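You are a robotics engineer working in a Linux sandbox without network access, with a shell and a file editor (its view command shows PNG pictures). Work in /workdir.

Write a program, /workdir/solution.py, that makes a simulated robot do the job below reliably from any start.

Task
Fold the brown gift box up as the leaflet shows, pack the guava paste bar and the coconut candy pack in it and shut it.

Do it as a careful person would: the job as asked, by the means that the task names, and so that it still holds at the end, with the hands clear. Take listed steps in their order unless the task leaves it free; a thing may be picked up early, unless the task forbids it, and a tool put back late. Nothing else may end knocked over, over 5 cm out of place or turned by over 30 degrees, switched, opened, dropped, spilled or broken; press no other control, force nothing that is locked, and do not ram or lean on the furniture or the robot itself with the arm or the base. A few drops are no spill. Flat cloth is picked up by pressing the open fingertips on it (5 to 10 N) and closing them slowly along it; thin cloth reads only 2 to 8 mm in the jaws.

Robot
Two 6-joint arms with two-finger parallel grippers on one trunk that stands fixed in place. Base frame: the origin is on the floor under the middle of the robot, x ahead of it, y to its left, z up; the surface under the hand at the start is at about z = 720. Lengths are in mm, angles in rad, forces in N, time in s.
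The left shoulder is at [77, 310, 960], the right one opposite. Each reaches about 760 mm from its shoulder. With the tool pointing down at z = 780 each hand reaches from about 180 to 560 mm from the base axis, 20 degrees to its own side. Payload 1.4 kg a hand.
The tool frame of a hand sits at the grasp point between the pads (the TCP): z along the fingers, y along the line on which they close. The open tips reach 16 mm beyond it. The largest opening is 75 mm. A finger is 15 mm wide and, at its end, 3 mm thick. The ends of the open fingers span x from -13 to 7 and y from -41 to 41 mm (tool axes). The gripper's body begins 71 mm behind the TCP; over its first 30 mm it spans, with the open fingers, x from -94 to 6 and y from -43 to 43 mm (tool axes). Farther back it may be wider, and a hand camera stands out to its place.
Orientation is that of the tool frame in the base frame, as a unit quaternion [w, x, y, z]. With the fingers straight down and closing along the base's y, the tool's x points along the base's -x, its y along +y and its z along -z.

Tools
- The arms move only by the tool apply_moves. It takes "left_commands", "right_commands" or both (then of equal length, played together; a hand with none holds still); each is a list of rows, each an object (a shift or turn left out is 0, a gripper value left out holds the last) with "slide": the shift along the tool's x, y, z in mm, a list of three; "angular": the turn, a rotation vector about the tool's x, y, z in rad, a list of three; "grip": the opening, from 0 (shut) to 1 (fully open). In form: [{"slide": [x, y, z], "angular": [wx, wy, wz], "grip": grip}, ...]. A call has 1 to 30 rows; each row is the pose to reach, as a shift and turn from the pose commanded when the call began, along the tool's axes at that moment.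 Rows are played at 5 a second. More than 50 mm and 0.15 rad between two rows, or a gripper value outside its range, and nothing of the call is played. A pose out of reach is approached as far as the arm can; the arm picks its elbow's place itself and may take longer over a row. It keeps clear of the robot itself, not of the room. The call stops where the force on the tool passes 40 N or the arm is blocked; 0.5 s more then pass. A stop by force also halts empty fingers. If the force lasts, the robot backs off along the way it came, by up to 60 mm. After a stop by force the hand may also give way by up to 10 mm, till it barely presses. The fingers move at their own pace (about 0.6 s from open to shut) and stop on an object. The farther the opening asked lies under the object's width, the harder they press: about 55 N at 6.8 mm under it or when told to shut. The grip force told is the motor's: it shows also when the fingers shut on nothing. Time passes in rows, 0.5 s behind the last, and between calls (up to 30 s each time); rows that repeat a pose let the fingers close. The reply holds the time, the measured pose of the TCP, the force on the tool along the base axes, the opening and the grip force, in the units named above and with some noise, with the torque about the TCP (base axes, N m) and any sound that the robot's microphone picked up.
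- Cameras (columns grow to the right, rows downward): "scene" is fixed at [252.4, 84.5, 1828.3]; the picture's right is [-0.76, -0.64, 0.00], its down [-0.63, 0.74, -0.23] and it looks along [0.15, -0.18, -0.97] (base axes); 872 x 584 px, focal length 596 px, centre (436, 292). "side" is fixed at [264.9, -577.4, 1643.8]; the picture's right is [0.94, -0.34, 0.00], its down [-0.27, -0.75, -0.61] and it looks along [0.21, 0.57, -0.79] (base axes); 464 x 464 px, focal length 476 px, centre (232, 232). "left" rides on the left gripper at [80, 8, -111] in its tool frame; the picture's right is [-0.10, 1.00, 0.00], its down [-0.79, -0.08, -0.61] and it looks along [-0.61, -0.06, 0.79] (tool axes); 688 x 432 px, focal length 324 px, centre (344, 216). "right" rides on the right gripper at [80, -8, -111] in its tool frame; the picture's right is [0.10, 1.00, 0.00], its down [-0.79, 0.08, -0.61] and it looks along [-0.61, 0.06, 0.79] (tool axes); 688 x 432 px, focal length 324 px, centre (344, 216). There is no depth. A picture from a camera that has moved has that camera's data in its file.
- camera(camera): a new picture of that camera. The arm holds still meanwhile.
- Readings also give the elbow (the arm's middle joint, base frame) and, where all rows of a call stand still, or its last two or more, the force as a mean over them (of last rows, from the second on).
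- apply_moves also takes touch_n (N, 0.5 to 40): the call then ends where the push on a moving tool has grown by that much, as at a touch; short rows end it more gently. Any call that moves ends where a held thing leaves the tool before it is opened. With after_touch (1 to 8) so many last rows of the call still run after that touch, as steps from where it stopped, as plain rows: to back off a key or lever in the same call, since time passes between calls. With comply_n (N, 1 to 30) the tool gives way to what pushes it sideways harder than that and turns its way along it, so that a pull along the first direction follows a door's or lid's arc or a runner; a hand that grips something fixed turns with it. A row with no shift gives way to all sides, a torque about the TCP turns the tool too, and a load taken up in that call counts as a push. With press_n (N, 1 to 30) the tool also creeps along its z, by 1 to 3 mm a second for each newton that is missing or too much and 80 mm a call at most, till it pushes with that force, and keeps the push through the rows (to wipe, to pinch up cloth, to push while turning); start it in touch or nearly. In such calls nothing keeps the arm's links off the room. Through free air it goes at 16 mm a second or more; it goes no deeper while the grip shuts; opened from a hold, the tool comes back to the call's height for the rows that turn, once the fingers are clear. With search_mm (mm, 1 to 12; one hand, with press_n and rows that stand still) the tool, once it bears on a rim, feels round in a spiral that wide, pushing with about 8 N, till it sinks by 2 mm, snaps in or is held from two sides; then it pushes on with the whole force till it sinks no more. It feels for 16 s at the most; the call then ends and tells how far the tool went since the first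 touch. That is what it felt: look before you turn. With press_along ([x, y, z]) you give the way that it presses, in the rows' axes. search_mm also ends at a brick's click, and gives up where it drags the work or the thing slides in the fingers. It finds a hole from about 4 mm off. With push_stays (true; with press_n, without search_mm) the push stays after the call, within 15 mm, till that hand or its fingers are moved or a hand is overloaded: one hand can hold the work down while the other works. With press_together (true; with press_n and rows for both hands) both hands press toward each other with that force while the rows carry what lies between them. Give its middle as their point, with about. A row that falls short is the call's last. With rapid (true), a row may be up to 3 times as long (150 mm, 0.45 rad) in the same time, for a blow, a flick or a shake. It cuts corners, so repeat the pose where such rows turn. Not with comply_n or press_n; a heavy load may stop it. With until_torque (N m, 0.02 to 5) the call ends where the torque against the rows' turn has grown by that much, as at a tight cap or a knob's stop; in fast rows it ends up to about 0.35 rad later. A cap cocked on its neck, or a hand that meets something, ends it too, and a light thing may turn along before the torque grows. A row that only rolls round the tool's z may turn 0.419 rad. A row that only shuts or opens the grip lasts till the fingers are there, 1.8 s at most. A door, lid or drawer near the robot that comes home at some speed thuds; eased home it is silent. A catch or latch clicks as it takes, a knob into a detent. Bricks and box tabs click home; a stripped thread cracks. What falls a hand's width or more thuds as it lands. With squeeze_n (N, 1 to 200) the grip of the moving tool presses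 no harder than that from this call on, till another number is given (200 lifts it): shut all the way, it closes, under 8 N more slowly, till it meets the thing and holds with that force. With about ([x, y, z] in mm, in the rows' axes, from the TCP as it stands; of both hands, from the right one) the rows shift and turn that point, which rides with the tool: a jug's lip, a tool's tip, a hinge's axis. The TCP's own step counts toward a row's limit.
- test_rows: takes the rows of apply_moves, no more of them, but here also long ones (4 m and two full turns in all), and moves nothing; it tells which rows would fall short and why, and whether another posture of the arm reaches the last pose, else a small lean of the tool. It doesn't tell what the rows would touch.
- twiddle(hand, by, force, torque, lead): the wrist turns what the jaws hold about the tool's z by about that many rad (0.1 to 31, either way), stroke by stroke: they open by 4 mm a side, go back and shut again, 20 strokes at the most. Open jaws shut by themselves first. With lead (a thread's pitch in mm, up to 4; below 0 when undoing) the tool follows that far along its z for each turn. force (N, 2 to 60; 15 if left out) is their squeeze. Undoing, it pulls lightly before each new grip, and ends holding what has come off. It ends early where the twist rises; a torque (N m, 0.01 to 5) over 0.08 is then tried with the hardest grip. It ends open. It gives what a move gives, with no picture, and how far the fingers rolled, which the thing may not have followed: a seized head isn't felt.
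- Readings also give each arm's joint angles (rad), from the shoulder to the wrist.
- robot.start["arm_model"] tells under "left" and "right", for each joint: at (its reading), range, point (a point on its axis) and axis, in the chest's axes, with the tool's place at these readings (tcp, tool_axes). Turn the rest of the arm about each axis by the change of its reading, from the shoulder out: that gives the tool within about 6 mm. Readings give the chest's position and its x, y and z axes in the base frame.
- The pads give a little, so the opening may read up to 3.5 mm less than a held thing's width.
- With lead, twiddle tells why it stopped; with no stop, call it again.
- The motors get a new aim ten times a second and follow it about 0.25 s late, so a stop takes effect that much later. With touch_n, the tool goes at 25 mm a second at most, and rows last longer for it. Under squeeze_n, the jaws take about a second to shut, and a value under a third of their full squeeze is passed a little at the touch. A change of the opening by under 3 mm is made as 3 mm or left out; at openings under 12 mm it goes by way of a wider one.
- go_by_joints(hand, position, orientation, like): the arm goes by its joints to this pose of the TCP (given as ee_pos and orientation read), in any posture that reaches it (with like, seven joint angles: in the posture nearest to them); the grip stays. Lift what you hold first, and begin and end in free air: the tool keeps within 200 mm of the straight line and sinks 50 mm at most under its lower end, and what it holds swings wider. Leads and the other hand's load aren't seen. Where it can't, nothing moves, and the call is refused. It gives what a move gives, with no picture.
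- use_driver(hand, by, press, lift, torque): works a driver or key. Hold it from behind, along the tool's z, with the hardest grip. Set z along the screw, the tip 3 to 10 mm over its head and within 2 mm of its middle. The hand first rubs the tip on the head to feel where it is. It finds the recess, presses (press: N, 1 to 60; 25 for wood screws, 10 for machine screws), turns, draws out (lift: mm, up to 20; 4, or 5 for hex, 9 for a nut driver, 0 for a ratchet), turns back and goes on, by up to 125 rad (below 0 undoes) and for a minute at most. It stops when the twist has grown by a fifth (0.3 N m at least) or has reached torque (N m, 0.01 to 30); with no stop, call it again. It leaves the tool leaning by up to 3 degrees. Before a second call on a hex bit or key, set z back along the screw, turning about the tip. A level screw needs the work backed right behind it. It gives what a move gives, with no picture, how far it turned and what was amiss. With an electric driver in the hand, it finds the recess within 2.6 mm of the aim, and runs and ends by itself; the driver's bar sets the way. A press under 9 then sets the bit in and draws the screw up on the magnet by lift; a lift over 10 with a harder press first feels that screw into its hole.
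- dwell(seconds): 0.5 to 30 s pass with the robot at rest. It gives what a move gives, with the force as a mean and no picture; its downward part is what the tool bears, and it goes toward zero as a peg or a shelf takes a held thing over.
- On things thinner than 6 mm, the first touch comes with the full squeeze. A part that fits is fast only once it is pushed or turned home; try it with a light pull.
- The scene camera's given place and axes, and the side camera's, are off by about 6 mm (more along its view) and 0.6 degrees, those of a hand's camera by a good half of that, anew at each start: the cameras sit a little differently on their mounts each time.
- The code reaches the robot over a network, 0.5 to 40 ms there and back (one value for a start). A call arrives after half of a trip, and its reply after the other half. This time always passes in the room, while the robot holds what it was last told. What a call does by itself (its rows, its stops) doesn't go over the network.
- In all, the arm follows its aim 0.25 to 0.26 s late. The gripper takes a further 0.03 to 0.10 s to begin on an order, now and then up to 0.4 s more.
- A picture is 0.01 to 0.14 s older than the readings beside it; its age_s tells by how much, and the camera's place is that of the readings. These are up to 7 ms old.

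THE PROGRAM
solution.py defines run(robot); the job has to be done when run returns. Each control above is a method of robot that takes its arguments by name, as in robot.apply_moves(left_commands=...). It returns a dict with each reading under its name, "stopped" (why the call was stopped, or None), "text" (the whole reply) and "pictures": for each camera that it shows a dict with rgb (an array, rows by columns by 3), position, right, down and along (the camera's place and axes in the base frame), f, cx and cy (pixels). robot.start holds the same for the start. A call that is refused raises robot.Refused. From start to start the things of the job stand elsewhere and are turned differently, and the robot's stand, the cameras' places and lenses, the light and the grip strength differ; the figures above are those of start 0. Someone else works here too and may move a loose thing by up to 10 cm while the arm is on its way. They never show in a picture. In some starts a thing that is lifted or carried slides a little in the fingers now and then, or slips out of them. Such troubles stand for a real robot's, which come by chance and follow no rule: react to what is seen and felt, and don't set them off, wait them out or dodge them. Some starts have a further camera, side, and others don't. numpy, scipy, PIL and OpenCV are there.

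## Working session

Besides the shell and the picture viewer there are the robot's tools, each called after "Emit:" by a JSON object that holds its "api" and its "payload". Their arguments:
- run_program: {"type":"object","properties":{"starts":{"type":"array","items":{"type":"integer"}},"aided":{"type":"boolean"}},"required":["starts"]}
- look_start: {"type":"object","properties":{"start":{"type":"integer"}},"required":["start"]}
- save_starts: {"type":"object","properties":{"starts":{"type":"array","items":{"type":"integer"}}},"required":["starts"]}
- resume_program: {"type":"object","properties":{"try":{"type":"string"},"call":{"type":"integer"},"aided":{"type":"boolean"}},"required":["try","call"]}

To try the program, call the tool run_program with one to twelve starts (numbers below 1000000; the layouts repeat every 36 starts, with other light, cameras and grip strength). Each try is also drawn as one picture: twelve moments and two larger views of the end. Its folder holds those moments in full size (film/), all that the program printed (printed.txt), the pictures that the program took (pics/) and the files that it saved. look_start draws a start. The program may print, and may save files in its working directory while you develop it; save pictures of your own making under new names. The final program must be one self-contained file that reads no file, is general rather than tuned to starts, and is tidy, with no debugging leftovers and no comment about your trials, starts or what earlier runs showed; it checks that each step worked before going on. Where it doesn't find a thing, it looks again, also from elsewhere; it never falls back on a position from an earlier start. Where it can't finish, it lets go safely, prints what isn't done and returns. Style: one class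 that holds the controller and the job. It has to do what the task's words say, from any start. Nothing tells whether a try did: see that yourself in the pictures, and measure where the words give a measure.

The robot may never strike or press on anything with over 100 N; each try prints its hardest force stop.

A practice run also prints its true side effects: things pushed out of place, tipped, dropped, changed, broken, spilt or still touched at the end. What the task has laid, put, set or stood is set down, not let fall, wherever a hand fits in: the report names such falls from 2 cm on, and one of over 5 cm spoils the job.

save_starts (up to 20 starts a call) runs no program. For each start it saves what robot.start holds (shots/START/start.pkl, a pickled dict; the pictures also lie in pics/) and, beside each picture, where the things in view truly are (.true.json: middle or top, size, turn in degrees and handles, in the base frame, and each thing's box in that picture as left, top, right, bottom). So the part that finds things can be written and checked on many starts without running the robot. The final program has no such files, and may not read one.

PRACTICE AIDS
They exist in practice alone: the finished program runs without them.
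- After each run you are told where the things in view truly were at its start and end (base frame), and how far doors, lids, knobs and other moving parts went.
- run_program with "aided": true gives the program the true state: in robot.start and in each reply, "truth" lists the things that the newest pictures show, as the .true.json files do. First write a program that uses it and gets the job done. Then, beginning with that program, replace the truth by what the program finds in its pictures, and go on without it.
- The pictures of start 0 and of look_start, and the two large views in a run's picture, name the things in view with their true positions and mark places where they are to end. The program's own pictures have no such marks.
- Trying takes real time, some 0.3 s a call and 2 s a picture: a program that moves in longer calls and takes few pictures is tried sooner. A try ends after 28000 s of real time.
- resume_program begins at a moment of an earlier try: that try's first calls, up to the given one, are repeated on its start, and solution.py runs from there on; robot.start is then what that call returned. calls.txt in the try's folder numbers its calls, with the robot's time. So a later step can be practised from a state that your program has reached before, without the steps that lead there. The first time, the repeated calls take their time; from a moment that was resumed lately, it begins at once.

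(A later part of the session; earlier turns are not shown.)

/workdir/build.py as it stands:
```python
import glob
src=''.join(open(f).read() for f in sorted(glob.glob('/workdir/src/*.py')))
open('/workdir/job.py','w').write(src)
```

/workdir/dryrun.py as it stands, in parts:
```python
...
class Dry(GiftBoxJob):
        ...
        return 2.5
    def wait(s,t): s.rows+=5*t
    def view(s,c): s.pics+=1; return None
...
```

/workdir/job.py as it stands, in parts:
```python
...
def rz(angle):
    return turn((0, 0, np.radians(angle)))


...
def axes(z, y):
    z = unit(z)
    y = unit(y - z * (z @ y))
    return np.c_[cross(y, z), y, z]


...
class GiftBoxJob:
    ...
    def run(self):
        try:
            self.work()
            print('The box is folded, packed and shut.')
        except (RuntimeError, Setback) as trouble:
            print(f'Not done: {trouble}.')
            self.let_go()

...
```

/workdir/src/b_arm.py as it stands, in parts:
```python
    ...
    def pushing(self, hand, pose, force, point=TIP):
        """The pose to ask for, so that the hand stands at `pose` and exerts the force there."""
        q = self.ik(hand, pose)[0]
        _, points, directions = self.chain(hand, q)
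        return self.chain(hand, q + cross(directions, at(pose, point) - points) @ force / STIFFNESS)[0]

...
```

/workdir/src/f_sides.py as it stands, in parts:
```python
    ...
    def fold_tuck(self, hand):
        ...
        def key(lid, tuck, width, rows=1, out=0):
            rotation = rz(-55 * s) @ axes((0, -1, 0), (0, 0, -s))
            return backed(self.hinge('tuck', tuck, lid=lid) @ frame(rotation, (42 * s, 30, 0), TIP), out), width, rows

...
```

```bash
cd /workdir; python - <<'E'
p='dryrun.py'; s=open(p).read()
s=s.replace("    def wait(s,t)","    def pushing(s,h,pose,*a): return pose\n    def wait(s,t)")
open(p,'w').write(s)
p='src/f_sides.py'; s=open(p).read()
s=s.replace("rotation = rz(-55 * s) @ axes((0, -1, 0), (0, 0, -s))","rotation = rz(-58 * s) @ axes((0, -1, 0), (0, 0, s))")
open(p,'w').write(s)
E
python build.py; (python dryrun.py $(seq 0 17) > v/d1.txt 2>&1 &); python dryrun.py $(seq 18 35) > v/d2.txt 2>&1; sleep 15; cat v/d1.txt v/d2.txt | sed 's/The box is folded, packed and shut.//' | tr -d '\n' | sed 's/==/\n/g; s/  */ /g' | cut -c1-420
```

```text
Traceback (most recent call last): File "/workdir/dryrun.py", line 73, in stroke def stroke(s): s.log.append('S'); super().stroke() ~~~~~~~~~~~~~~^^ File "/workdir/job.py", line 1047, in stroke holds = self.stroke_holds(path) File "/workdir/job.py", line 1042, in stroke_holds raise Setback('the blank is out of reach')job.Setback: the blank is out of reach
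```

```bash
cd /workdir; ls; wc -l src/*.py; cat build.py; cat src/a_head.py src/b_arm.py
```

```text
__pycache__
box.py
build.py
cal.py
cal2.py
cal3.py
cal4.py
ck
dry.py
dryrun.py
fake.py
geo.py
job.py
kin.py
lib.py
old
ops.py
pics
reach.py
runs
sh.sh
sh2.sh
shots
show.py
solution.py
src
start0
summ.py
t.py
t1.py
t2.py
tips.py
util.py
v
  246 src/a_head.py
  267 src/b_arm.py
  246 src/c_vision.py
  205 src/d_sight.py
  257 src/e_blank.py
  255 src/f_sides.py
  143 src/g_packs.py
   82 src/h_job.py
 1701 total
import glob
src=''.join(open(f).read() for f in sorted(glob.glob('/workdir/src/*.py')))
open('/workdir/job.py','w').write(src)
"""Folds the roll-end gift box, packs the two sweets in it and shuts it.

Box frame: origin under the middle of the floor, x along the box toward its right side wall,
y toward the lid, z up. Lengths are in mm, forces in N, and angles in degrees unless they
are joint angles.
"""
import itertools

import cv2
import numpy as np
from scipy.optimize import least_squares, minimize

TABLE = 720.0
HANDS = ('left', 'right')
SIGN = {'left': -1, 'right': 1}
OTHER = {'left': 'right', 'right': 'left'}
TIP = np.array([0.0, 0.0, 15.0])
OPEN = 75.0
TRUNK = 175.0

JOINTS = [0, 1, 3, 4, 5, 6]
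LOWER = np.array([-2.5, -1.45, 0.42, -1.5, 0.1, -2.0])
UPPER = np.array([2.9, 2.0, 2.95, 1.5, 3.04, 2.0])
STIFFNESS = np.array([80, 80, 80, 10, 10, 10]) * 1000.0
LINK_WEIGHT = np.array([0, 1.47, 0.98, 0.47, 0.4, 0.7]) * 9.81
SAG = np.radians([0, 0.05, 0.19, 0.6, 0.5, 0]) / 1000
POSTURES = ([0, 0.8, 1.2, 0.9, 1.57, 0], [0, 0.6, 2.0, -0.3, 1.57, 0])

# Balls (x, y, z, radius) that enclose the gripper's body and camera, and one finger.
HAND_BALLS = np.array(
    [(x, y, -70, 14) for x in (-82, -56, -31, -6) for y in (-30, 0, 30)]
    + [(-44, 0, z, 33) for z in (-105, -135, -166)]
    + [(-90, 0, -166, 40), (10, 0, -120, 12), (35, 0, -120, 12), (58, 0, -120, 12),
       (83, 0, -119, 24)], float)
FINGER_BALLS = np.array(
    [(0, 1, 11, 4), (-2, 2, 3, 6), (-12, 2, -4, 7), (-2, 3, -8, 7), (-24, 3, -16, 8),
     (-6, 4, -22, 9), (-38, 4, -28, 9), (-20, 5, -32, 10), (-6, 8, -44, 11), (-32, 8, -46, 12),
     (-58, 8, -46, 12)], float)

FINGER_OUTLINE = np.array([(5.85, 6.3, -7), (5.85, 2.6, 15), (5.85, 0, 15), (-5.3, 0, 15), (-16.3, 0, 3)])

# How far the six joints, the arm's base and the hand's camera may be off; a point ahead of a camera.
ERROR_SPREAD = np.r_[np.radians([2.5] * 6), 5, 5, 5, np.radians([1] * 3), 0.4, 0.4, 0.4, np.radians([0.4] * 3)]
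FOCUS = np.array([0.0, 0.0, 130.0])
# The right hand's azimuth, tilt, roll and height for the calibration's pictures.
ROUGH_LEANS = [(0, 0, 0, 130), (0, 22, 0, 90), (90, 35, 90, 110), (70, 10, 30, 100), (180, 10, -180, 70)]
FINE_LEANS = [(90, 55, 90, 45), (60, 50, 90, 70), (90, 25, 90, 50), (-90, 30, -90, 50), (0, 0, 0, 40),
              (90, 5, 0, 60), (90, 25, 0, 50), (90, 20, 40, 140)]

PACKS = {'guava paste bar': (110.0, 48.0, 20.0), 'coconut candy pack': (118.0, 50.0, 18.0)}
# A grip on a pack: skew, side tilt, tilt along the pack, and distance behind its middle.
PACK_GRIPS = sorted(itertools.product((0, 14, -14, 26, -26), (0, 8, -8, 15, -15), (12, 25, 40), (0, 20)),
                    key=lambda grip: np.abs(grip) @ (2, 3, 1, 0.9))
SIDE_LANE = (0, 80, 390)
PLOUGH_LANE = (0, 70, 450)
STROKE_SPOTS = [(0, 242)] + [(s * x, y) for s in (1, -1)
                             for x, y in ((108, -82), (108, 82), (120, 0), (102, 166), (188, 0))]


class Setback(Exception):
    """A step did not go as planned and may be tried again."""


def box_panels():
    """name -> (parent, a point of its crease, direction away from it, outline), all laid flat."""
    panels = {
        'floor': (None, (0, 0), (0, 1), [(-88, -51.5), (88, -51.5), (88, 51.5), (-88, 51.5)]),
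        'front': ('floor', (0, -51.5), (0, -1), [(-85, -51.5), (-85, -114), (85, -114), (85, -51.5)]),
        'back': ('floor', (0, 51.5), (0, 1), [(85, 51.5), (85, 114.5), (-85, 114.5), (-85, 51.5)]),
        'lid': ('back', (0, 114.5), (0, 1),
                [(76.5, 114.5), (76.5, 213.5), (-76.5, 213.5), (-76.5, 114.5)]),
        'tuck': ('lid', (0, 213.5), (0, 1),
                 [(72.5, 213.5), (72.5, 252), (69, 263), (62, 269.5), (54, 271.5), (-54, 271.5),
                  (-62, 269.5), (-69, 263), (-72.5, 252), (-72.5, 213.5)])}
    sides = {
        'outer': ('floor', 88, [(88, -52.7), (151, -52.7), (151, 52.7), (88, 52.7)]),
        'strip': ('outer', 151, [(151, -48.5), (158, -48.5), (158, 48.5), (151, 48.5)]),
        'inner': ('strip', 158, [(158, -48.3), (217.5, -45.3), (217.5, 45.3), (158, 48.3)]),
        'front ear': ('front', 85, [(85, -111.7), (106, -110.7), (131.5, -96), (131.5, -58),
                                    (128, -54.5), (85, -54.5)]),
        'back ear': ('back', 85, [(85, 54.5), (128, 54.5), (131.5, 58), (131.5, 96), (106, 110.7),
                                  (85, 111.7)]),
        'wing': ('lid', 76.5, [(76.5, 116.7), (90, 120.5), (104, 129.7), (117.7, 143.3),
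                               (130, 159.5), (130, 188), (76.5, 206.7)])}
    for name, (parent, crease, outline) in sides.items():
        for side, s in SIGN.items():
            panels[f'{side} {name}'] = (f'{side} {parent}' if parent in sides else parent,
                                        (s * crease, 0), (s, 0), [(s * x, y) for x, y in outline][::s])
    return panels


def make_shape(panels, thickness):
    """Adds to the panels what the fitting needs: points along their edges and their half-planes."""
    names = list(panels)
    owner, points, normals = [], [], []
    planes = np.zeros((len(names), 10, 3))
    moves = np.eye(len(names), dtype=bool)
    for k, (parent, _, _, outline) in enumerate(panels.values()):
        if parent:
            moves[k] |= moves[names.index(parent)]
        corners = np.array(outline, float)
        for j, (a, b) in enumerate(zip(corners, np.roll(corners, -1, 0))):
            normal = unit([b[1] - a[1], a[0] - b[0]])
            planes[k, j] = *normal, -normal @ a
            count = max(1, int(norm(b - a) / 5))
            for i in range(count):
                owner.append(k)
                points.append((*(a + (i + 0.5) / count * (b - a)), 0))
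                normals.append((*normal, 0))
    return dict(panels=panels, names=names, half=thickness / 2, planes=planes, moves=moves,
                owner=np.array(owner), points=np.array(points), normals=np.array(normals))


def norm(v):
    return np.linalg.norm(v, axis=-1)


def unit(v):
    v = np.asarray(v, float)
    return v / (norm(v)[..., None] + 1e-12)


def cross(a, b):
    a, b = np.asarray(a, float), np.asarray(b, float)
    return a[..., [1, 2, 0]] * b[..., [2, 0, 1]] - a[..., [2, 0, 1]] * b[..., [1, 2, 0]]


def wrap(angle):
    return (angle + 180) % 360 - 180


def cos_sin(angle):
    return np.array([np.cos(np.radians(angle)), np.sin(np.radians(angle))])


def turn(vector):
    return cv2.Rodrigues(np.asarray(vector, float))[0]


def turn_of(rotation):
    return cv2.Rodrigues(np.ascontiguousarray(rotation))[0].ravel()


def rx(angle):
    return turn((np.radians(angle), 0, 0))


def ry(angle):
    return turn((0, np.radians(angle), 0))


def rz(angle):
    return turn((0, 0, np.radians(angle)))


def frame(rotation, point, anchor=(0, 0, 0)):
    """The pose with this rotation that has its own point `anchor` at `point`."""
    pose = np.eye(4)
    pose[:3, :3] = rotation
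    pose[:3, 3] = np.asarray(point, float) - rotation @ np.asarray(anchor, float)
    return pose


def twist(step, about):
    """A shift step[:3] with a turn step[3:] (rad) about a point."""
    return frame(turn(step[3:]), about + step[:3], about)


def on_table(x, y, yaw):
    return frame(rz(yaw), (x, y, TABLE))


def place_of(pose):
    return np.array([pose[0, 3], pose[1, 3], np.degrees(np.arctan2(pose[1, 0], pose[0, 0]))])


def at(pose, points):
    return np.asarray(points, float) @ pose[:3, :3].T + pose[:3, 3]


def inv(pose):
    return frame(pose[:3, :3].T, (0, 0, 0), pose[:3, 3])


def axes(z, y):
    z = unit(z)
    y = unit(y - z * (z @ y))
    return np.c_[cross(y, z), y, z]


def lean(azimuth, tilt, roll=0):
    """Fingers tilted from straight down toward an azimuth; unrolled, the camera is underneath."""
    return rz(azimuth) @ ry(180 - tilt) @ rz(roll)


def finger(side, width):
    """The tip of the finger on the given side of the tool's y."""
    return TIP + (0, side * width / 2, 0)


def backed(pose, distance):
    return pose @ frame(np.eye(3), (0, 0, -distance))


def raised(pose, height):
    return frame(np.eye(3), (0, 0, height)) @ pose


def blend(a, b, t):
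    rotation = turn(t * turn_of(b[:3, :3] @ a[:3, :3].T)) @ a[:3, :3]
    return frame(rotation, a[:3, 3] + t * (b[:3, 3] - a[:3, 3]))


def rows_between(a, b, step, angle=0.1):
    spin = norm(turn_of(b[:3, :3] @ a[:3, :3].T))
    return int(np.ceil(max(norm(b[:3, 3] - a[:3, 3]) / step, spin / angle, 1e-6)))


def ball_gap(a, b):
    return (norm(a[:, None, :3] - b[:, :3]) - a[:, 3:] - b[:, 3]).min()


def project(view, points):
    local = at(inv(view['pose']), points)
    return view['centre'] + view['f'] * local[..., :2] / np.maximum(local[..., 2:], 5)


def sample(image, pixels):
    pixels = np.asarray(pixels, np.float32)
    return cv2.remap(image, pixels[..., 0], pixels[..., 1], cv2.INTER_LINEAR)


BOX = make_shape(box_panels(), 3.0)
SHAPES = {'box': BOX}
for _name, (_l, _w, _h) in PACKS.items():
    _outline = np.array([(-1, -1), (1, -1), (1, 1), (-1, 1)]) * (_l / 2, _w / 2)
    SHAPES[_name] = make_shape({'floor': (None, (0, 0), (0, 1), _outline)}, _h)

# The map of the table: cell size, and x and y of each cell.
CELL = 4.0
MAP = np.stack(np.meshgrid(np.arange(40, 1000, CELL), np.arange(-760, 760, CELL), indexing='ij'), -1)


class GiftBoxJob:
    """The controller of both arms, the vision and the job."""

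    def __init__(self, robot):
        self.robot = robot
        self.arm, self.mount, self.error, self.q, self.aim_q = {}, {}, {}, {}, {}
        self.reading, self.sent, self.pose, self.aim = {}, {}, {}, {}
        for hand in HANDS:
            model = robot.start['arm_model'][hand]
            chest = np.array(robot.start['chest position'], float).round()
            tool = np.array(model['tool_axes'], float)
            self.arm[hand] = dict(
                at=np.array(model['at'])[JOINTS], points=np.array(model['point'])[JOINTS] + chest,
                axes=unit(np.array(model['axis'])[JOINTS]),
                tool=frame(axes(tool[2], tool[1]), chest + model['tcp']))
            s = -SIGN[hand]
            along = unit((-0.607, -0.06 * s, 0.792))
            self.mount[hand] = frame(axes(along, cross(along, (-0.099 * s, 0.995, 0))), (80, 8 * s, -111))
            self.error[hand] = np.zeros(18)
        self.width = {hand: OPEN for hand in HANDS}
        self.calibrated = {hand: np.zeros(18) for hand in HANDS}
        self.error.update(scene=np.zeros(6))
        self.sightings = []
        self.box = dict(shape=BOX, pose=on_table(400, 0, 0), angles=dict.fromkeys(BOX['names'][1:], 0.0))
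        self.things = {'box': self.box}
        self.table = self.scene = self.lead = self.grasp = None
        self.clicks = 0
        self.latched, self.packed = [], []
        self.take(robot.start, reset=True)

    # ---- The arms' geometry. error: 6 joint offsets, a twist of the base, a twist of the camera.

    def chain(self, hand, q, nominal=False):
        """The tool's pose, and a point and the axis of each joint."""
        arm = self.arm[hand]
        pose = np.eye(4) if nominal else twist(self.error[hand][6:12], arm['points'][0])
        rotation, shift = pose[:3, :3], pose[:3, 3]
        points, directions = np.empty((6, 3)), np.empty((6, 3))
        for i, (point, axis) in enumerate(zip(arm['points'], arm['axes'])):
            points[i], directions[i] = rotation @ point + shift, rotation @ axis
            rotation = rotation @ turn(axis * (q[i] - arm['at'][i]))
            shift = points[i] - rotation @ point
        return frame(rotation, shift) @ arm['tool'], points, directions

    def ik(self, hand, pose, q=None, nominal=False):
        """Joint angles for a pose, and their least distance from a limit (below 0: out of reach)."""
        q = np.array(self.aim_q[hand] if q is None else q, float)
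        for _ in range(30):
            now, points, directions = self.chain(hand, q, nominal)
            miss = np.r_[pose[:3, 3] - now[:3, 3], 200 * turn_of(pose[:3, :3] @ now[:3, :3].T)]
            if np.abs(miss).max() < 0.05:
                read = q - self.error[hand][:6]
                return q, min((read - LOWER).min(), (UPPER - read).min())
            jacobian = np.c_[cross(directions, now[:3, 3] - points), 200 * directions]
            step = np.linalg.solve(jacobian @ jacobian.T + 25 * np.eye(6), jacobian @ miss)
            q += step * min(1, 0.4 / np.abs(step).max())
        return q, -1.0

    def posture(self, hand, pose):
        best = self.ik(hand, pose, POSTURES[0])
        return best if best[1] > 0 else max(best, self.ik(hand, pose, POSTURES[1]), key=lambda r: r[1])

    def droop(self, hand, q):
        """How far the true joint angles lie from those that are read."""
        pose, points, directions = self.chain(hand, q, nominal=True)
        centres = np.array([points[0], *(points[1:5] + points[2:6]) / 2, at(pose, (-44, 0, -95))])
        torques = [directions[i] @ cross(LINK_WEIGHT[i:] @ (centres[i:] - points[i]), (0, 0, -1))
                   for i in range(6)]
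        return self.error[hand][:6] + SAG * torques

    def true_joints(self, hand, reading):
        guess = np.array(self.last[f'{hand}_joint angles'])[JOINTS]
        q = self.ik(hand, reading, guess, nominal=True)[0]
        return q + self.droop(hand, q)

    def as_read(self, hand, q):
        read = q - self.droop(hand, q - self.error[hand][:6])
        return self.chain(hand, read, nominal=True)[0]

    def balls(self, hand, q, width):
        """Balls round the hand (first) and the arm."""
        pose, points, _ = self.chain(hand, q)
        parts = [HAND_BALLS] + [FINGER_BALLS * (1, s, 1, 1) + (0, s * width / 2, 0, 0) for s in (1, -1)]
        parts = [np.c_[at(pose, part[:, :3]), part[:, 3]] for part in parts]
        for k, count, radius in ((4, 3, 34), (3, 7, 38), (2, 7, 44)):
            parts.append(np.c_[np.linspace(points[k], points[k - 1], count), np.full(count, radius)])
        return np.vstack(parts)

    def headroom(self, hand, q, width):
        """The hand's least distance from the trunk and the leaflet."""
        balls = self.balls(hand, q, width)[:-14]
        x, y, z, radius = balls.T
        foot, low, high = self.table['leaflet']
        slope = (foot - x) * 0.83 + (z - TABLE) * 0.55
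        outside = np.maximum.reduce([slope, low - y, y - high, z - TABLE - 290])
        return (np.minimum.reduce([np.hypot(x, y) - TRUNK, x - 120, outside]) - radius).min()

    def clearance(self, hand, q, width):
        """The arm's least distance from anything."""
        balls = self.balls(hand, q, width)
        other = self.balls(OTHER[hand], self.aim_q[OTHER[hand]], self.width[OTHER[hand]])
        gaps = [ball_gap(balls, other), (balls[:, 2] - balls[:, 3]).min() - TABLE, self.headroom(hand, q, width)]
        for thing in self.things.values():
            if not thing.get('held'):
                gaps.append((self.distance(thing, balls[:, :3]) - balls[:, 3]).min())
        return min(gaps)

    def reachable(self, hand, poses, width=OPEN):
        """The poses' worst margin, in mm; 200 mm count as one radian to a joint's limit."""
        worst = np.inf
        for pose in poses:
            q, margin = self.posture(hand, pose)
            if margin < 0:
                return 200 * margin - 100
            worst = min(worst, 200 * margin, self.headroom(hand, q, width))
        return worst

    # ---- Motion. A key is (pose, opening) or (pose, opening, least number of rows).

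    def take(self, reply, reset=False):
        if 'left_ee_pos' in reply:
            self.last = reply
            for hand in HANDS:
                w, *vector = reply[f'{hand}_orientation']
                rotation = turn(2 * np.arctan2(norm(vector), w) * unit(vector))
                self.reading[hand] = frame(rotation, reply[f'{hand}_ee_pos'])
            if reset:
                self.sent = dict(self.reading)
            self.update_poses()
        return reply

    def update_poses(self):
        for hand in HANDS:
            self.q[hand] = self.true_joints(hand, self.reading[hand])
            self.aim_q[hand] = self.true_joints(hand, self.sent[hand])
            self.pose[hand] = self.chain(hand, self.q[hand])[0]
            self.aim[hand] = self.chain(hand, self.aim_q[hand])[0]

    def opening(self, hand):
        return self.last[f'{hand}_width']

    def wait(self, seconds):
        self.take(self.robot.dwell(seconds=seconds))

    def play(self, paths, **options):
        """Plays, for each hand, a list of (pose, opening), one for each row."""
        while True:
            commands, count = {}, min(30, len(next(iter(paths.values()))))
            for hand, path in paths.items():
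                q, origin, rows = self.aim_q[hand], inv(self.sent[hand]), []
                for pose, width in path[:count]:
                    q = self.ik(hand, pose, q)[0]
                    self.sent[hand] = self.as_read(hand, q)
                    step = origin @ self.sent[hand]
                    rows.append(dict(slide=step[:3, 3].tolist(), angular=turn_of(step[:3, :3]).tolist(),
                                     grip=float(np.clip(width / OPEN, 0, 1))))
                commands[f'{hand}_commands'] = rows
                self.width[hand] = path[count - 1][1]
            idle = {hand: [(self.aim[hand], self.width[hand])] for hand in HANDS if hand not in paths
                    and norm(self.aim[hand][:3, 3] - self.pose[hand][:3, 3]) > 8}
            try:
                reply = self.robot.apply_moves(**commands, **options)
            except self.robot.Refused as refusal:
                for hand in paths:
                    self.sent[hand] = self.as_read(hand, self.aim_q[hand])
                raise Setback(f'a move was refused: {refusal}')
            text, options = reply['text'], {}
            self.clicks += 'click' in text
            halted = bool(reply['stopped']) or 'out of reach' in text
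            self.take(reply, reset=halted)
            if halted and 'left the tool' not in text:
                raise Setback(f'a move was stopped: {reply["stopped"] or "out of reach"}')
            if halted:
                count = max(1, int(text.split('stopped in row ')[1].split()[0]) - 1)
                paths = self.rejoin({**idle, **{hand: path[count:] for hand, path in paths.items()}}, paths)
            else:
                paths = {hand: path[count:] for hand, path in paths.items()}
            if not all(paths.values()):
                return

    def rejoin(self, rests, paths):
        """Leads the hands from where a stop left them back onto the rest of their paths."""
        rests = {hand: rest or paths[hand][-1:] for hand, rest in rests.items()}
        lead = max(rows_between(self.aim[hand], rest[0][0], 40, 0.12) for hand, rest in rests.items())
        length = max(map(len, rests.values()))
        return {hand: [(blend(self.aim[hand], rest[0][0], i / lead), rest[0][1]) for i in range(1, lead)]
                + rest + rest[-1:] * (length - len(rest)) for hand, rest in rests.items()}

    def move_hands(self, keys, step=20, **options):
        """Moves the hands in straight lines from key to key, by `step` mm a row at most."""
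        paths, poses = {hand: [] for hand in keys}, dict(self.aim)
        for stage in zip(*keys.values()):
            rows = max(max([rows_between(poses[hand], key[0], step), *key[2:]])
                       for hand, key in zip(keys, stage))
            for hand, (pose, width, *_) in zip(keys, stage):
                paths[hand] += [(blend(poses[hand], pose, (i + 1) / rows), width) for i in range(rows)]
                poses[hand] = pose
        self.play(paths, **options)

    def move(self, hand, *keys, step=20, **options):
        self.move_hands({hand: keys}, step, **options)

    def track(self, hand, *keys, gain=0.6, step=8):
        """Goes from key to key, each time making up for a share of the joints' give so far."""
        for pose, *rest in keys:
            give = gain * (self.aim_q[hand] - self.q[hand])
            self.move(hand, (self.chain(hand, self.ik(hand, pose)[0] + give)[0], *rest), step=step)

    def pushing(self, hand, pose, force, point=TIP):
        """The pose to ask for, so that the hand stands at `pose` and exerts the force there."""
        q = self.ik(hand, pose)[0]
        _, points, directions = self.chain(hand, q)
        return self.chain(hand, q + cross(directions, at(pose, point) - points) @ force / STIFFNESS)[0]

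    def bearing(self, hand, pose, weight, point=TIP):
        return self.pushing(hand, pose, np.array([0, 0, -weight]), point)

    def joint_path(self, hand, postures):
        path = [self.aim_q[hand]]
        for goal in postures:
            start, rows = path[-1], 1 + int(np.abs(goal - path[-1]).max() / 0.25)
            while True:
                part = np.linspace(start, goal, rows + 1)
                poses = [self.chain(hand, q)[0] for q in part]
                if all(rows_between(a, b, 42, 0.13) == 1 for a, b in zip(poses, poses[1:])):
                    break
                rows += 1 + rows // 8
            path += list(part[1:])
        return path

    def route(self, hand, pose, width):
        """A way by the joints through free air, direct or with a detour upward."""
        goal, margin = self.posture(hand, pose)
        if margin < 0:
            raise Setback('a pose is out of reach')
        size = max(width, self.width[hand])
        enough = min(18, *(self.clearance(hand, q, size) - 2 for q in (self.aim_q[hand], goal)))
        here, rest = self.aim[hand], self.rest_pose(hand)
        best = -np.inf, None
        for detour in ([], [raised(pose, 60)], [raised(here, 60)], [raised(here, 70), raised(pose, 70)],
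                       [rest], [raised(here, 70), rest, raised(pose, 70)],
                       [raised(here, 130), raised(pose, 130)]):
            postures = [self.posture(hand, via) for via in detour]
            if all(margin > 0.03 for _, margin in postures):
                path = self.joint_path(hand, [q for q, _ in postures] + [goal])
                room = min(self.clearance(hand, q, size) for q in path)
                if room > best[0]:
                    best = room, path
                if room >= enough:
                    break
        return [(self.chain(hand, q)[0], width) for q in best[1][1:] + [goal]]

    def travel(self, hand, pose, width):
        self.play({hand: self.route(hand, pose, width)})

    def rest_pose(self, hand, wide=False):
        """Beside the work, with the camera on it; `wide`: out of the scene camera's way."""
        s = -SIGN[hand]
        if wide:
            return frame(lean(0, 15), (285, s * 500, 930), TIP)
        return frame(lean(-s * 90, 20, -s * 90), (380, s * 300, 900), TIP)

    def withdraw(self, *hands, wide=False):
        """Takes the hands to their rest poses."""
        routes = {hand: self.route(hand, self.rest_pose(hand, wide), OPEN) for hand in hands
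                  if rows_between(self.aim[hand], self.rest_pose(hand, wide), 15) > 1}
        if routes:
            length = max(map(len, routes.values()))
            self.play({hand: way + way[-1:] * (length - len(way)) for hand, way in routes.items()})
```

```bash
cd /workdir; cat src/c_vision.py
```

```text
    # ---- Vision. A thing is a dict with its shape, its pose on the table and its creases' angles.

    def frames(self, thing):
        """The pose of each panel, as a map from the flat blank's coordinates."""
        shape, poses = thing['shape'], {}
        for name, (parent, point, (x, y), _) in shape['panels'].items():
            if parent is None:
                poses[name] = thing['pose'] @ frame(np.eye(3), (0, 0, shape['half']))
            else:
                rotation = turn(np.radians(thing['angles'][name]) * np.array([y, -x, 0]))
                poses[name] = poses[parent] @ frame(rotation, (*point, 0), (*point, 0))
        return np.array(list(poses.values()))

    @staticmethod
    def inside(shape, local):
        """How far points (panel, point, xy) lie outside their panels' outlines."""
        planes = shape['planes']
        return (local[..., :2] @ planes[:, :, :2].transpose(0, 2, 1) + planes[:, None, :, 2]).max(-1)

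    def distance(self, thing, points):
        poses = self.frames(thing)
        local = (points - poses[:, None, :3, 3]) @ poses[:, :3, :3]
        beside = np.maximum(self.inside(thing['shape'], local), 0)
        return np.hypot(beside, np.maximum(np.abs(local[..., 2]) - thing['shape']['half'], 0)).min(0)

    def view(self, camera):
        """Takes a picture and prepares it for fitting."""
        return self.prepare(camera, self.take(self.robot.camera(camera=camera))['pictures'][camera])

    def prepare(self, camera, picture):
        rgb = cv2.GaussianBlur(picture['rgb'].astype(np.float32), (0, 0), 0.9)
        log = np.log(rgb + 8)
        warm, green = log[..., 0] - log[..., 2], log[..., 1] - (log[..., 0] + log[..., 2]) / 2
        light = log.mean(-1)
        blue = warm < np.percentile(warm, 20)
        level = np.median(light[blue])

        def ramp(value, low, high):
            return np.clip((value - low) / (high - low), 0, 1)

        plain = ramp(np.abs(green - 0.03), 0.17, 0.09)
        table = ramp(warm, 0.0, -0.13) * plain
        card = ramp(warm, 0.2, 0.4) * plain
        red, teal = ramp(green, -0.07, -0.15), ramp(green, 0.09, 0.15) * ramp(warm, 0.25, 0.1)
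        white = ramp(light - level, 0.2, 0.4) * ramp(np.abs(warm - 0.08), 0.28, 0.18)
        evidence = {'box': card - np.maximum.reduce([table, red, teal, 0.5 * white]), 'table': table}
        for name, own, other in zip(PACKS, (red, teal), (teal, red)):
            evidence[name] = np.maximum(own, 0.6 * white) - np.maximum.reduce([table, other, card])
        scale = cv2.blur(rgb.mean(-1), (7, 7))[..., None] + 15
        given = frame(axes(picture['along'], np.array(picture['down'], float)), picture['position'])
        pose = self.camera_pose(camera, self.pose.get(camera, given))
        balls = np.vstack([self.balls(hand, self.q[hand], self.opening(hand)) for hand in HANDS])
        balls = balls[norm(balls[:, :3] - pose[:3, 3]) > balls[:, 3] + 30]
        return dict(camera=camera, pose=pose, given=given, f=picture['f'], log=log, evidence=evidence, balls=balls,
                    centre=np.array([picture['cx'], picture['cy']]) - 0.5,
                    slopes=[np.gradient(rgb, axis=axis) / scale for axis in (1, 0)])

    def camera_pose(self, camera, pose):
        """The true pose of a camera, from its hand's pose or from the pose that is given for it."""
        if camera in HANDS:
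            return pose @ twist(self.error[camera][12:], TIP) @ self.mount[camera]
        return pose @ twist(self.error.get(camera, np.zeros(6)), np.zeros(3))

    @staticmethod
    def hidden(view, points):
        """Whether an arm stands between the camera and each point."""
        eye = view['pose'][:3, 3]
        centres, radii = view['balls'][:, :3] - eye, view['balls'][:, 3]
        along = unit(points - eye) @ centres.T
        miss = (centres ** 2).sum(1) - along ** 2
        return ((miss < (1.15 * radii + 1) ** 2) & (along > 0) & (along < norm(points - eye)[:, None] + radii)).any(1)

    def edges(self, view, thing):
        """The points of the thing's edges that the camera should see, and their normals in the picture."""
        shape, poses, eye = thing['shape'], self.frames(thing), view['pose'][:3, 3]
        owner = shape['owner']
        rotations = poses[owner, :3, :3]
        points = np.einsum('nij,nj->ni', rotations, shape['points']) + poses[owner, :3, 3]
        outward, face = np.einsum('nij,nj->ni', rotations, shape['normals']), rotations[:, :, 2]
        across = unit(cross(cross(face, outward), points - eye))
        across *= np.sign((across * outward).sum(1))[:, None]
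        points += shape['half'] * np.sign((across * face).sum(1))[:, None] * face
        pixels = project(view, points)
        depth = (points - eye) @ view['pose'][:3, 2]
        keep = (depth > 40) & (np.abs(pixels - view['centre']) < view['centre'] - 5).all(1)
        keep[keep] = ~self.hidden(view, points[keep])
        owner, points, across, face, pixels, depth = (v[keep] for v in (owner, points, across, face, pixels, depth))
        origin = ((eye - poses[:, None, :3, 3]) @ poses[:, :3, :3])

        def first_hit(offset):
            rays = points + across * (offset * depth / view['f'] + 0.5)[:, None] - eye
            local = rays @ poses[:, :3, :3]
            reach = -origin[..., 2] / (local[..., 2] + 1e-9)
            hit = (reach > 0) & (self.inside(shape, origin + reach[..., None] * local) <= 0)
            hit[owner, np.arange(len(owner))] = False
            gap = np.where(hit, (reach - 1) * norm(rays), np.inf)
            return gap.min(0), gap.argmin(0)

        (near, behind), (far, _) = first_hit(2), first_hit(6)
        free = np.isinf(near) & np.isinf(far)
        parallel = np.abs((face * poses[behind, :3, 2]).sum(1)) > 0.85
        inner = np.isfinite(near) & (near > -6) & ~(parallel & (near < 10))
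        keep = (free | inner) & (first_hit(-1)[0] > -8)
        normals = unit(across @ view['pose'][:3, :2])
        return dict(owner=owner[keep], points=points[keep], pixels=pixels[keep], normals=normals[keep],
                    free=free[keep])

    @staticmethod
    def contrast(view, name, edges, offsets):
        """How much each edge point, shifted by each offset along its normal, looks like an edge."""
        normal = edges['normals'][:, None]
        spots = edges['pixels'][:, None] + offsets[:, None] * normal
        gx, gy = (sample(slope, spots) for slope in view['slopes'])
        nx, ny = normal[..., :1], normal[..., 1:]
        strength = norm(gx * nx + gy * ny) - 0.7 * norm(gx * ny - gy * nx)
        within, beyond = (sample(view['evidence'][name], spots + s * normal) for s in (-2.5, 2.5))
        fits = np.where(edges['free'][:, None], (within - beyond) / 1.2, np.minimum(within, beyond) + 0.4)
        return np.maximum(strength, 0) * np.clip(fits, 0, 1)

    def fit(self, views, name, thing, spread, ranges, shift=(0, 0), slack=None):
        """Moves the thing, its creases and the cameras till its edges lie on those in the pictures.

        spread: how far each crease's angle may be off; shift: the same for the thing's place (mm,
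        degrees); slack: the same for each view's camera. Returns the thing, and for each view the
        camera's pose, the pictures' weight on that pose and the number of edge points found.
        """
        shape = thing['shape']
        slack = slack or [(1e-3, 1e-3)] * len(views)
        creases = [shape['names'].index(crease) for crease in spread]
        sigma = np.r_[shift[0], shift[0], np.radians([shift[1], *spread.values()]),
                      np.repeat(np.array(slack) * (1, np.pi / 180), 3)] + 1e-6
        first, x = 3 + len(spread), np.zeros(len(sigma))
        pivot = thing['pose'][:3, 3]

        def state():
            angles = {crease: thing['angles'][crease] + d for crease, d in zip(spread, np.degrees(x[3:]))}
            pose = twist(np.r_[x[:2], 0, 0, 0, x[2]], pivot) @ thing['pose']
            cameras = [twist(step, at(view['pose'], FOCUS)) @ view['pose']
                       for step, view in zip(x[first:].reshape(-1, 6), views)]
            return {**thing, 'pose': pose, 'angles': {**thing['angles'], **angles}}, cameras

        for reach in ranges:
            now, cameras = state()
            poses, rows, misses, weights, counts = self.frames(now), [], [], [], []
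            for i, (view, camera) in enumerate(zip(views, cameras)):
                view = {**view, 'pose': camera}
                edges = self.edges(view, now)
                counts.append(0)
                if len(edges['free']) < 5:
                    continue
                offsets = np.arange(-reach - 1.5, reach + 1.6, 0.5)
                strength = self.contrast(view, name, edges, offsets)
                best = (strength * (1 - 0.6 * (offsets / (reach + 2)) ** 2)).argmax(1)
                peak = strength[np.arange(len(best)), best]
                share = np.maximum(strength - 0.6 * peak[:, None], 0) * (np.abs(offsets - offsets[best, None]) < 2.1)
                weight = np.clip((peak - 0.02) / 0.05, 0, 1) * np.where(edges['free'], 1, 0.3 * (reach < 7))
                local = at(inv(camera), edges['points'])
                normal = edges['normals']
                pull = np.c_[normal, -(normal * local[:, :2]).sum(1) / local[:, 2]] @ camera[:3, :3].T
                pull *= view['f'] / local[:, 2:]
                row = np.zeros((len(pull), len(x)))
                row[:, :2], row[:, 2] = pull[:, :2], cross(edges['points'] - pivot, pull)[:, 2]
                for column, k in enumerate(creases, 3):
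                    _, point, (dx, dy), _ = shape['panels'][shape['names'][k]]
                    moment = cross(edges['points'] - at(poses[k], (*point, 0)), pull)
                    row[:, column] = moment @ poses[k, :3, :3] @ (dy, -dx, 0) * shape['moves'][edges['owner'], k]
                centre = at(camera, FOCUS)
                row[:, first + 6 * i:first + 6 * i + 6] = -np.c_[pull, cross(edges['points'] - centre, pull)]
                rows.append(row)
                misses.append(share @ offsets / (share.sum(1) + 1e-9))
                weights.append(weight)
                counts[-1] = int((weight * (np.abs(misses[-1]) < 1.5)).sum())
            if not rows:
                normal_matrix = np.zeros((len(x), len(x)))
                break
            jacobian, miss, weight = np.vstack(rows), np.concatenate(misses), np.concatenate(weights)
            step = np.zeros(len(x))
            for _ in range(6):
                robust = weight / (1 + ((miss - jacobian @ step) / (0.5 + reach / 5)) ** 2) / (2 + reach)
                normal_matrix = jacobian.T @ (robust[:, None] * jacobian)
                step = np.linalg.solve(normal_matrix + np.diag(sigma ** -2.0),
                                       jacobian.T @ (robust * miss) - x / sigma ** 2)
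            x += step
        now, cameras = state()
        blocks = [normal_matrix[k:k + 6, k:k + 6] for k in range(first, len(x), 6)]
        return now, list(zip(cameras, blocks, counts))

    def plan_view(self, view, name, height=0.0):
        """A layer of evidence as seen on a level plane, on the table's map; 0 where an arm hides it."""
        points = np.dstack([MAP, np.full(MAP.shape[:2], TABLE + height)])
        layer = sample(view['evidence'][name], project(view, points))
        layer[(points - view['pose'][:3, 3]) @ view['pose'][:3, 2] < 30] = 0
        return layer * ~self.hidden(view, points.reshape(-1, 3)).reshape(layer.shape)

    def search(self, view, name, thing, yaws, allowed=None):
        """Looks for the thing all over the table; returns its best pose and how well that matches."""
        height = 2 * thing['shape']['half']
        layer, eye = self.plan_view(view, name, height), view['pose'][:3, 3]
        if allowed is not None:
            layer = np.where(allowed, layer, np.minimum(layer, 0))
        size = 76 if name == 'box' else 22
        layer = cv2.copyMakeBorder(layer.astype(np.float32), *[size] * 4, cv2.BORDER_CONSTANT, value=0)
        x, y, _ = place_of(thing['pose'])
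        best = -1.0, thing['pose']
        for yaw in yaws:
            mask = np.zeros((2 * size + 1,) * 2, np.uint8)
            poses = self.frames({**thing, 'pose': on_table(x, y, yaw)})
            for pose, (*_, outline) in zip(poses, thing['shape']['panels'].values()):
                rays = at(pose, np.c_[outline, np.full(len(outline), thing['shape']['half'])]) - eye
                shadow = (eye + rays * (TABLE + height - eye[2]) / rays[:, 2:])[:, :2] - (x, y)
                cv2.fillPoly(mask, [np.round((shadow[:, ::-1] / CELL + size) * 4).astype(np.int32)], 1, shift=2)
            rim = cv2.dilate(mask, np.ones((9, 9), np.uint8)) - mask
            template = (mask - 0.6 * rim).astype(np.float32)
            score = cv2.matchTemplate(layer, template / np.abs(template).sum(), cv2.TM_CCORR)
            spot = np.unravel_index(score.argmax(), score.shape)
            if score[spot] > best[0]:
                best = score[spot], on_table(*MAP[spot], yaw)
        return best[1], best[0]

    def survey(self, view):
        """Finds the table's edges and the foot of the leaflet."""
        blue = self.plan_view(view, 'table') > 0.5
        bright = sample(view['log'].mean(-1), project(view, np.dstack([MAP, np.full(blue.shape, TABLE)])))
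        blue &= bright > np.median(bright[blue]) - 0.5
        blue = cv2.morphologyEx(blue.astype(np.uint8), cv2.MORPH_OPEN, np.ones((4, 4), np.uint8)) > 0
        xs, ys = MAP[:, 0, 0], MAP[0, :, 1]
        front = xs[np.argmax(blue[:, np.abs(ys) < 450].mean(1) > 0.15)]
        sideways = ys[blue[(xs > front) & (xs < front + 300)].mean(0) > 0.15]
        points = np.c_[MAP.reshape(-1, 2), np.full(blue.size, TABLE)]
        covered = np.zeros(blue.size, bool)
        for thing in self.things.values():
            near = norm(points - thing['pose'][:3, 3]) < 300
            covered[near] |= self.distance(thing, points[near]) < 14
        covered = (covered | self.hidden(view, points)).reshape(blue.shape)
        rest = ~blue & ~covered & (bright > np.median(bright[blue]) - 0.4) & (MAP[..., 0] > front + 380)
        rest &= (MAP[..., 0] < front + 560) & (np.abs(MAP[..., 1]) < 400)
        rest = cv2.morphologyEx(rest.astype(np.uint8), cv2.MORPH_OPEN, np.ones((5, 5), np.uint8))
        count, labels, stats, _ = cv2.connectedComponentsWithStats(rest)
        leaflet = front + 430, -330, 330
        if count > 1 and stats[1:, 4].max() > 600:
            cells = MAP[labels == 1 + stats[1:, 4].argmax()]
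            foot = np.percentile(cells[:, 0], 0.5)
            low = cells[cells[:, 0] < foot + 90, 1]
            leaflet = foot, min(low.min(), low.max() - 440), max(low.max(), low.min() + 440)
        self.table = dict(front=front, right=sideways.min(), left=sideways.max(), leaflet=leaflet)
```

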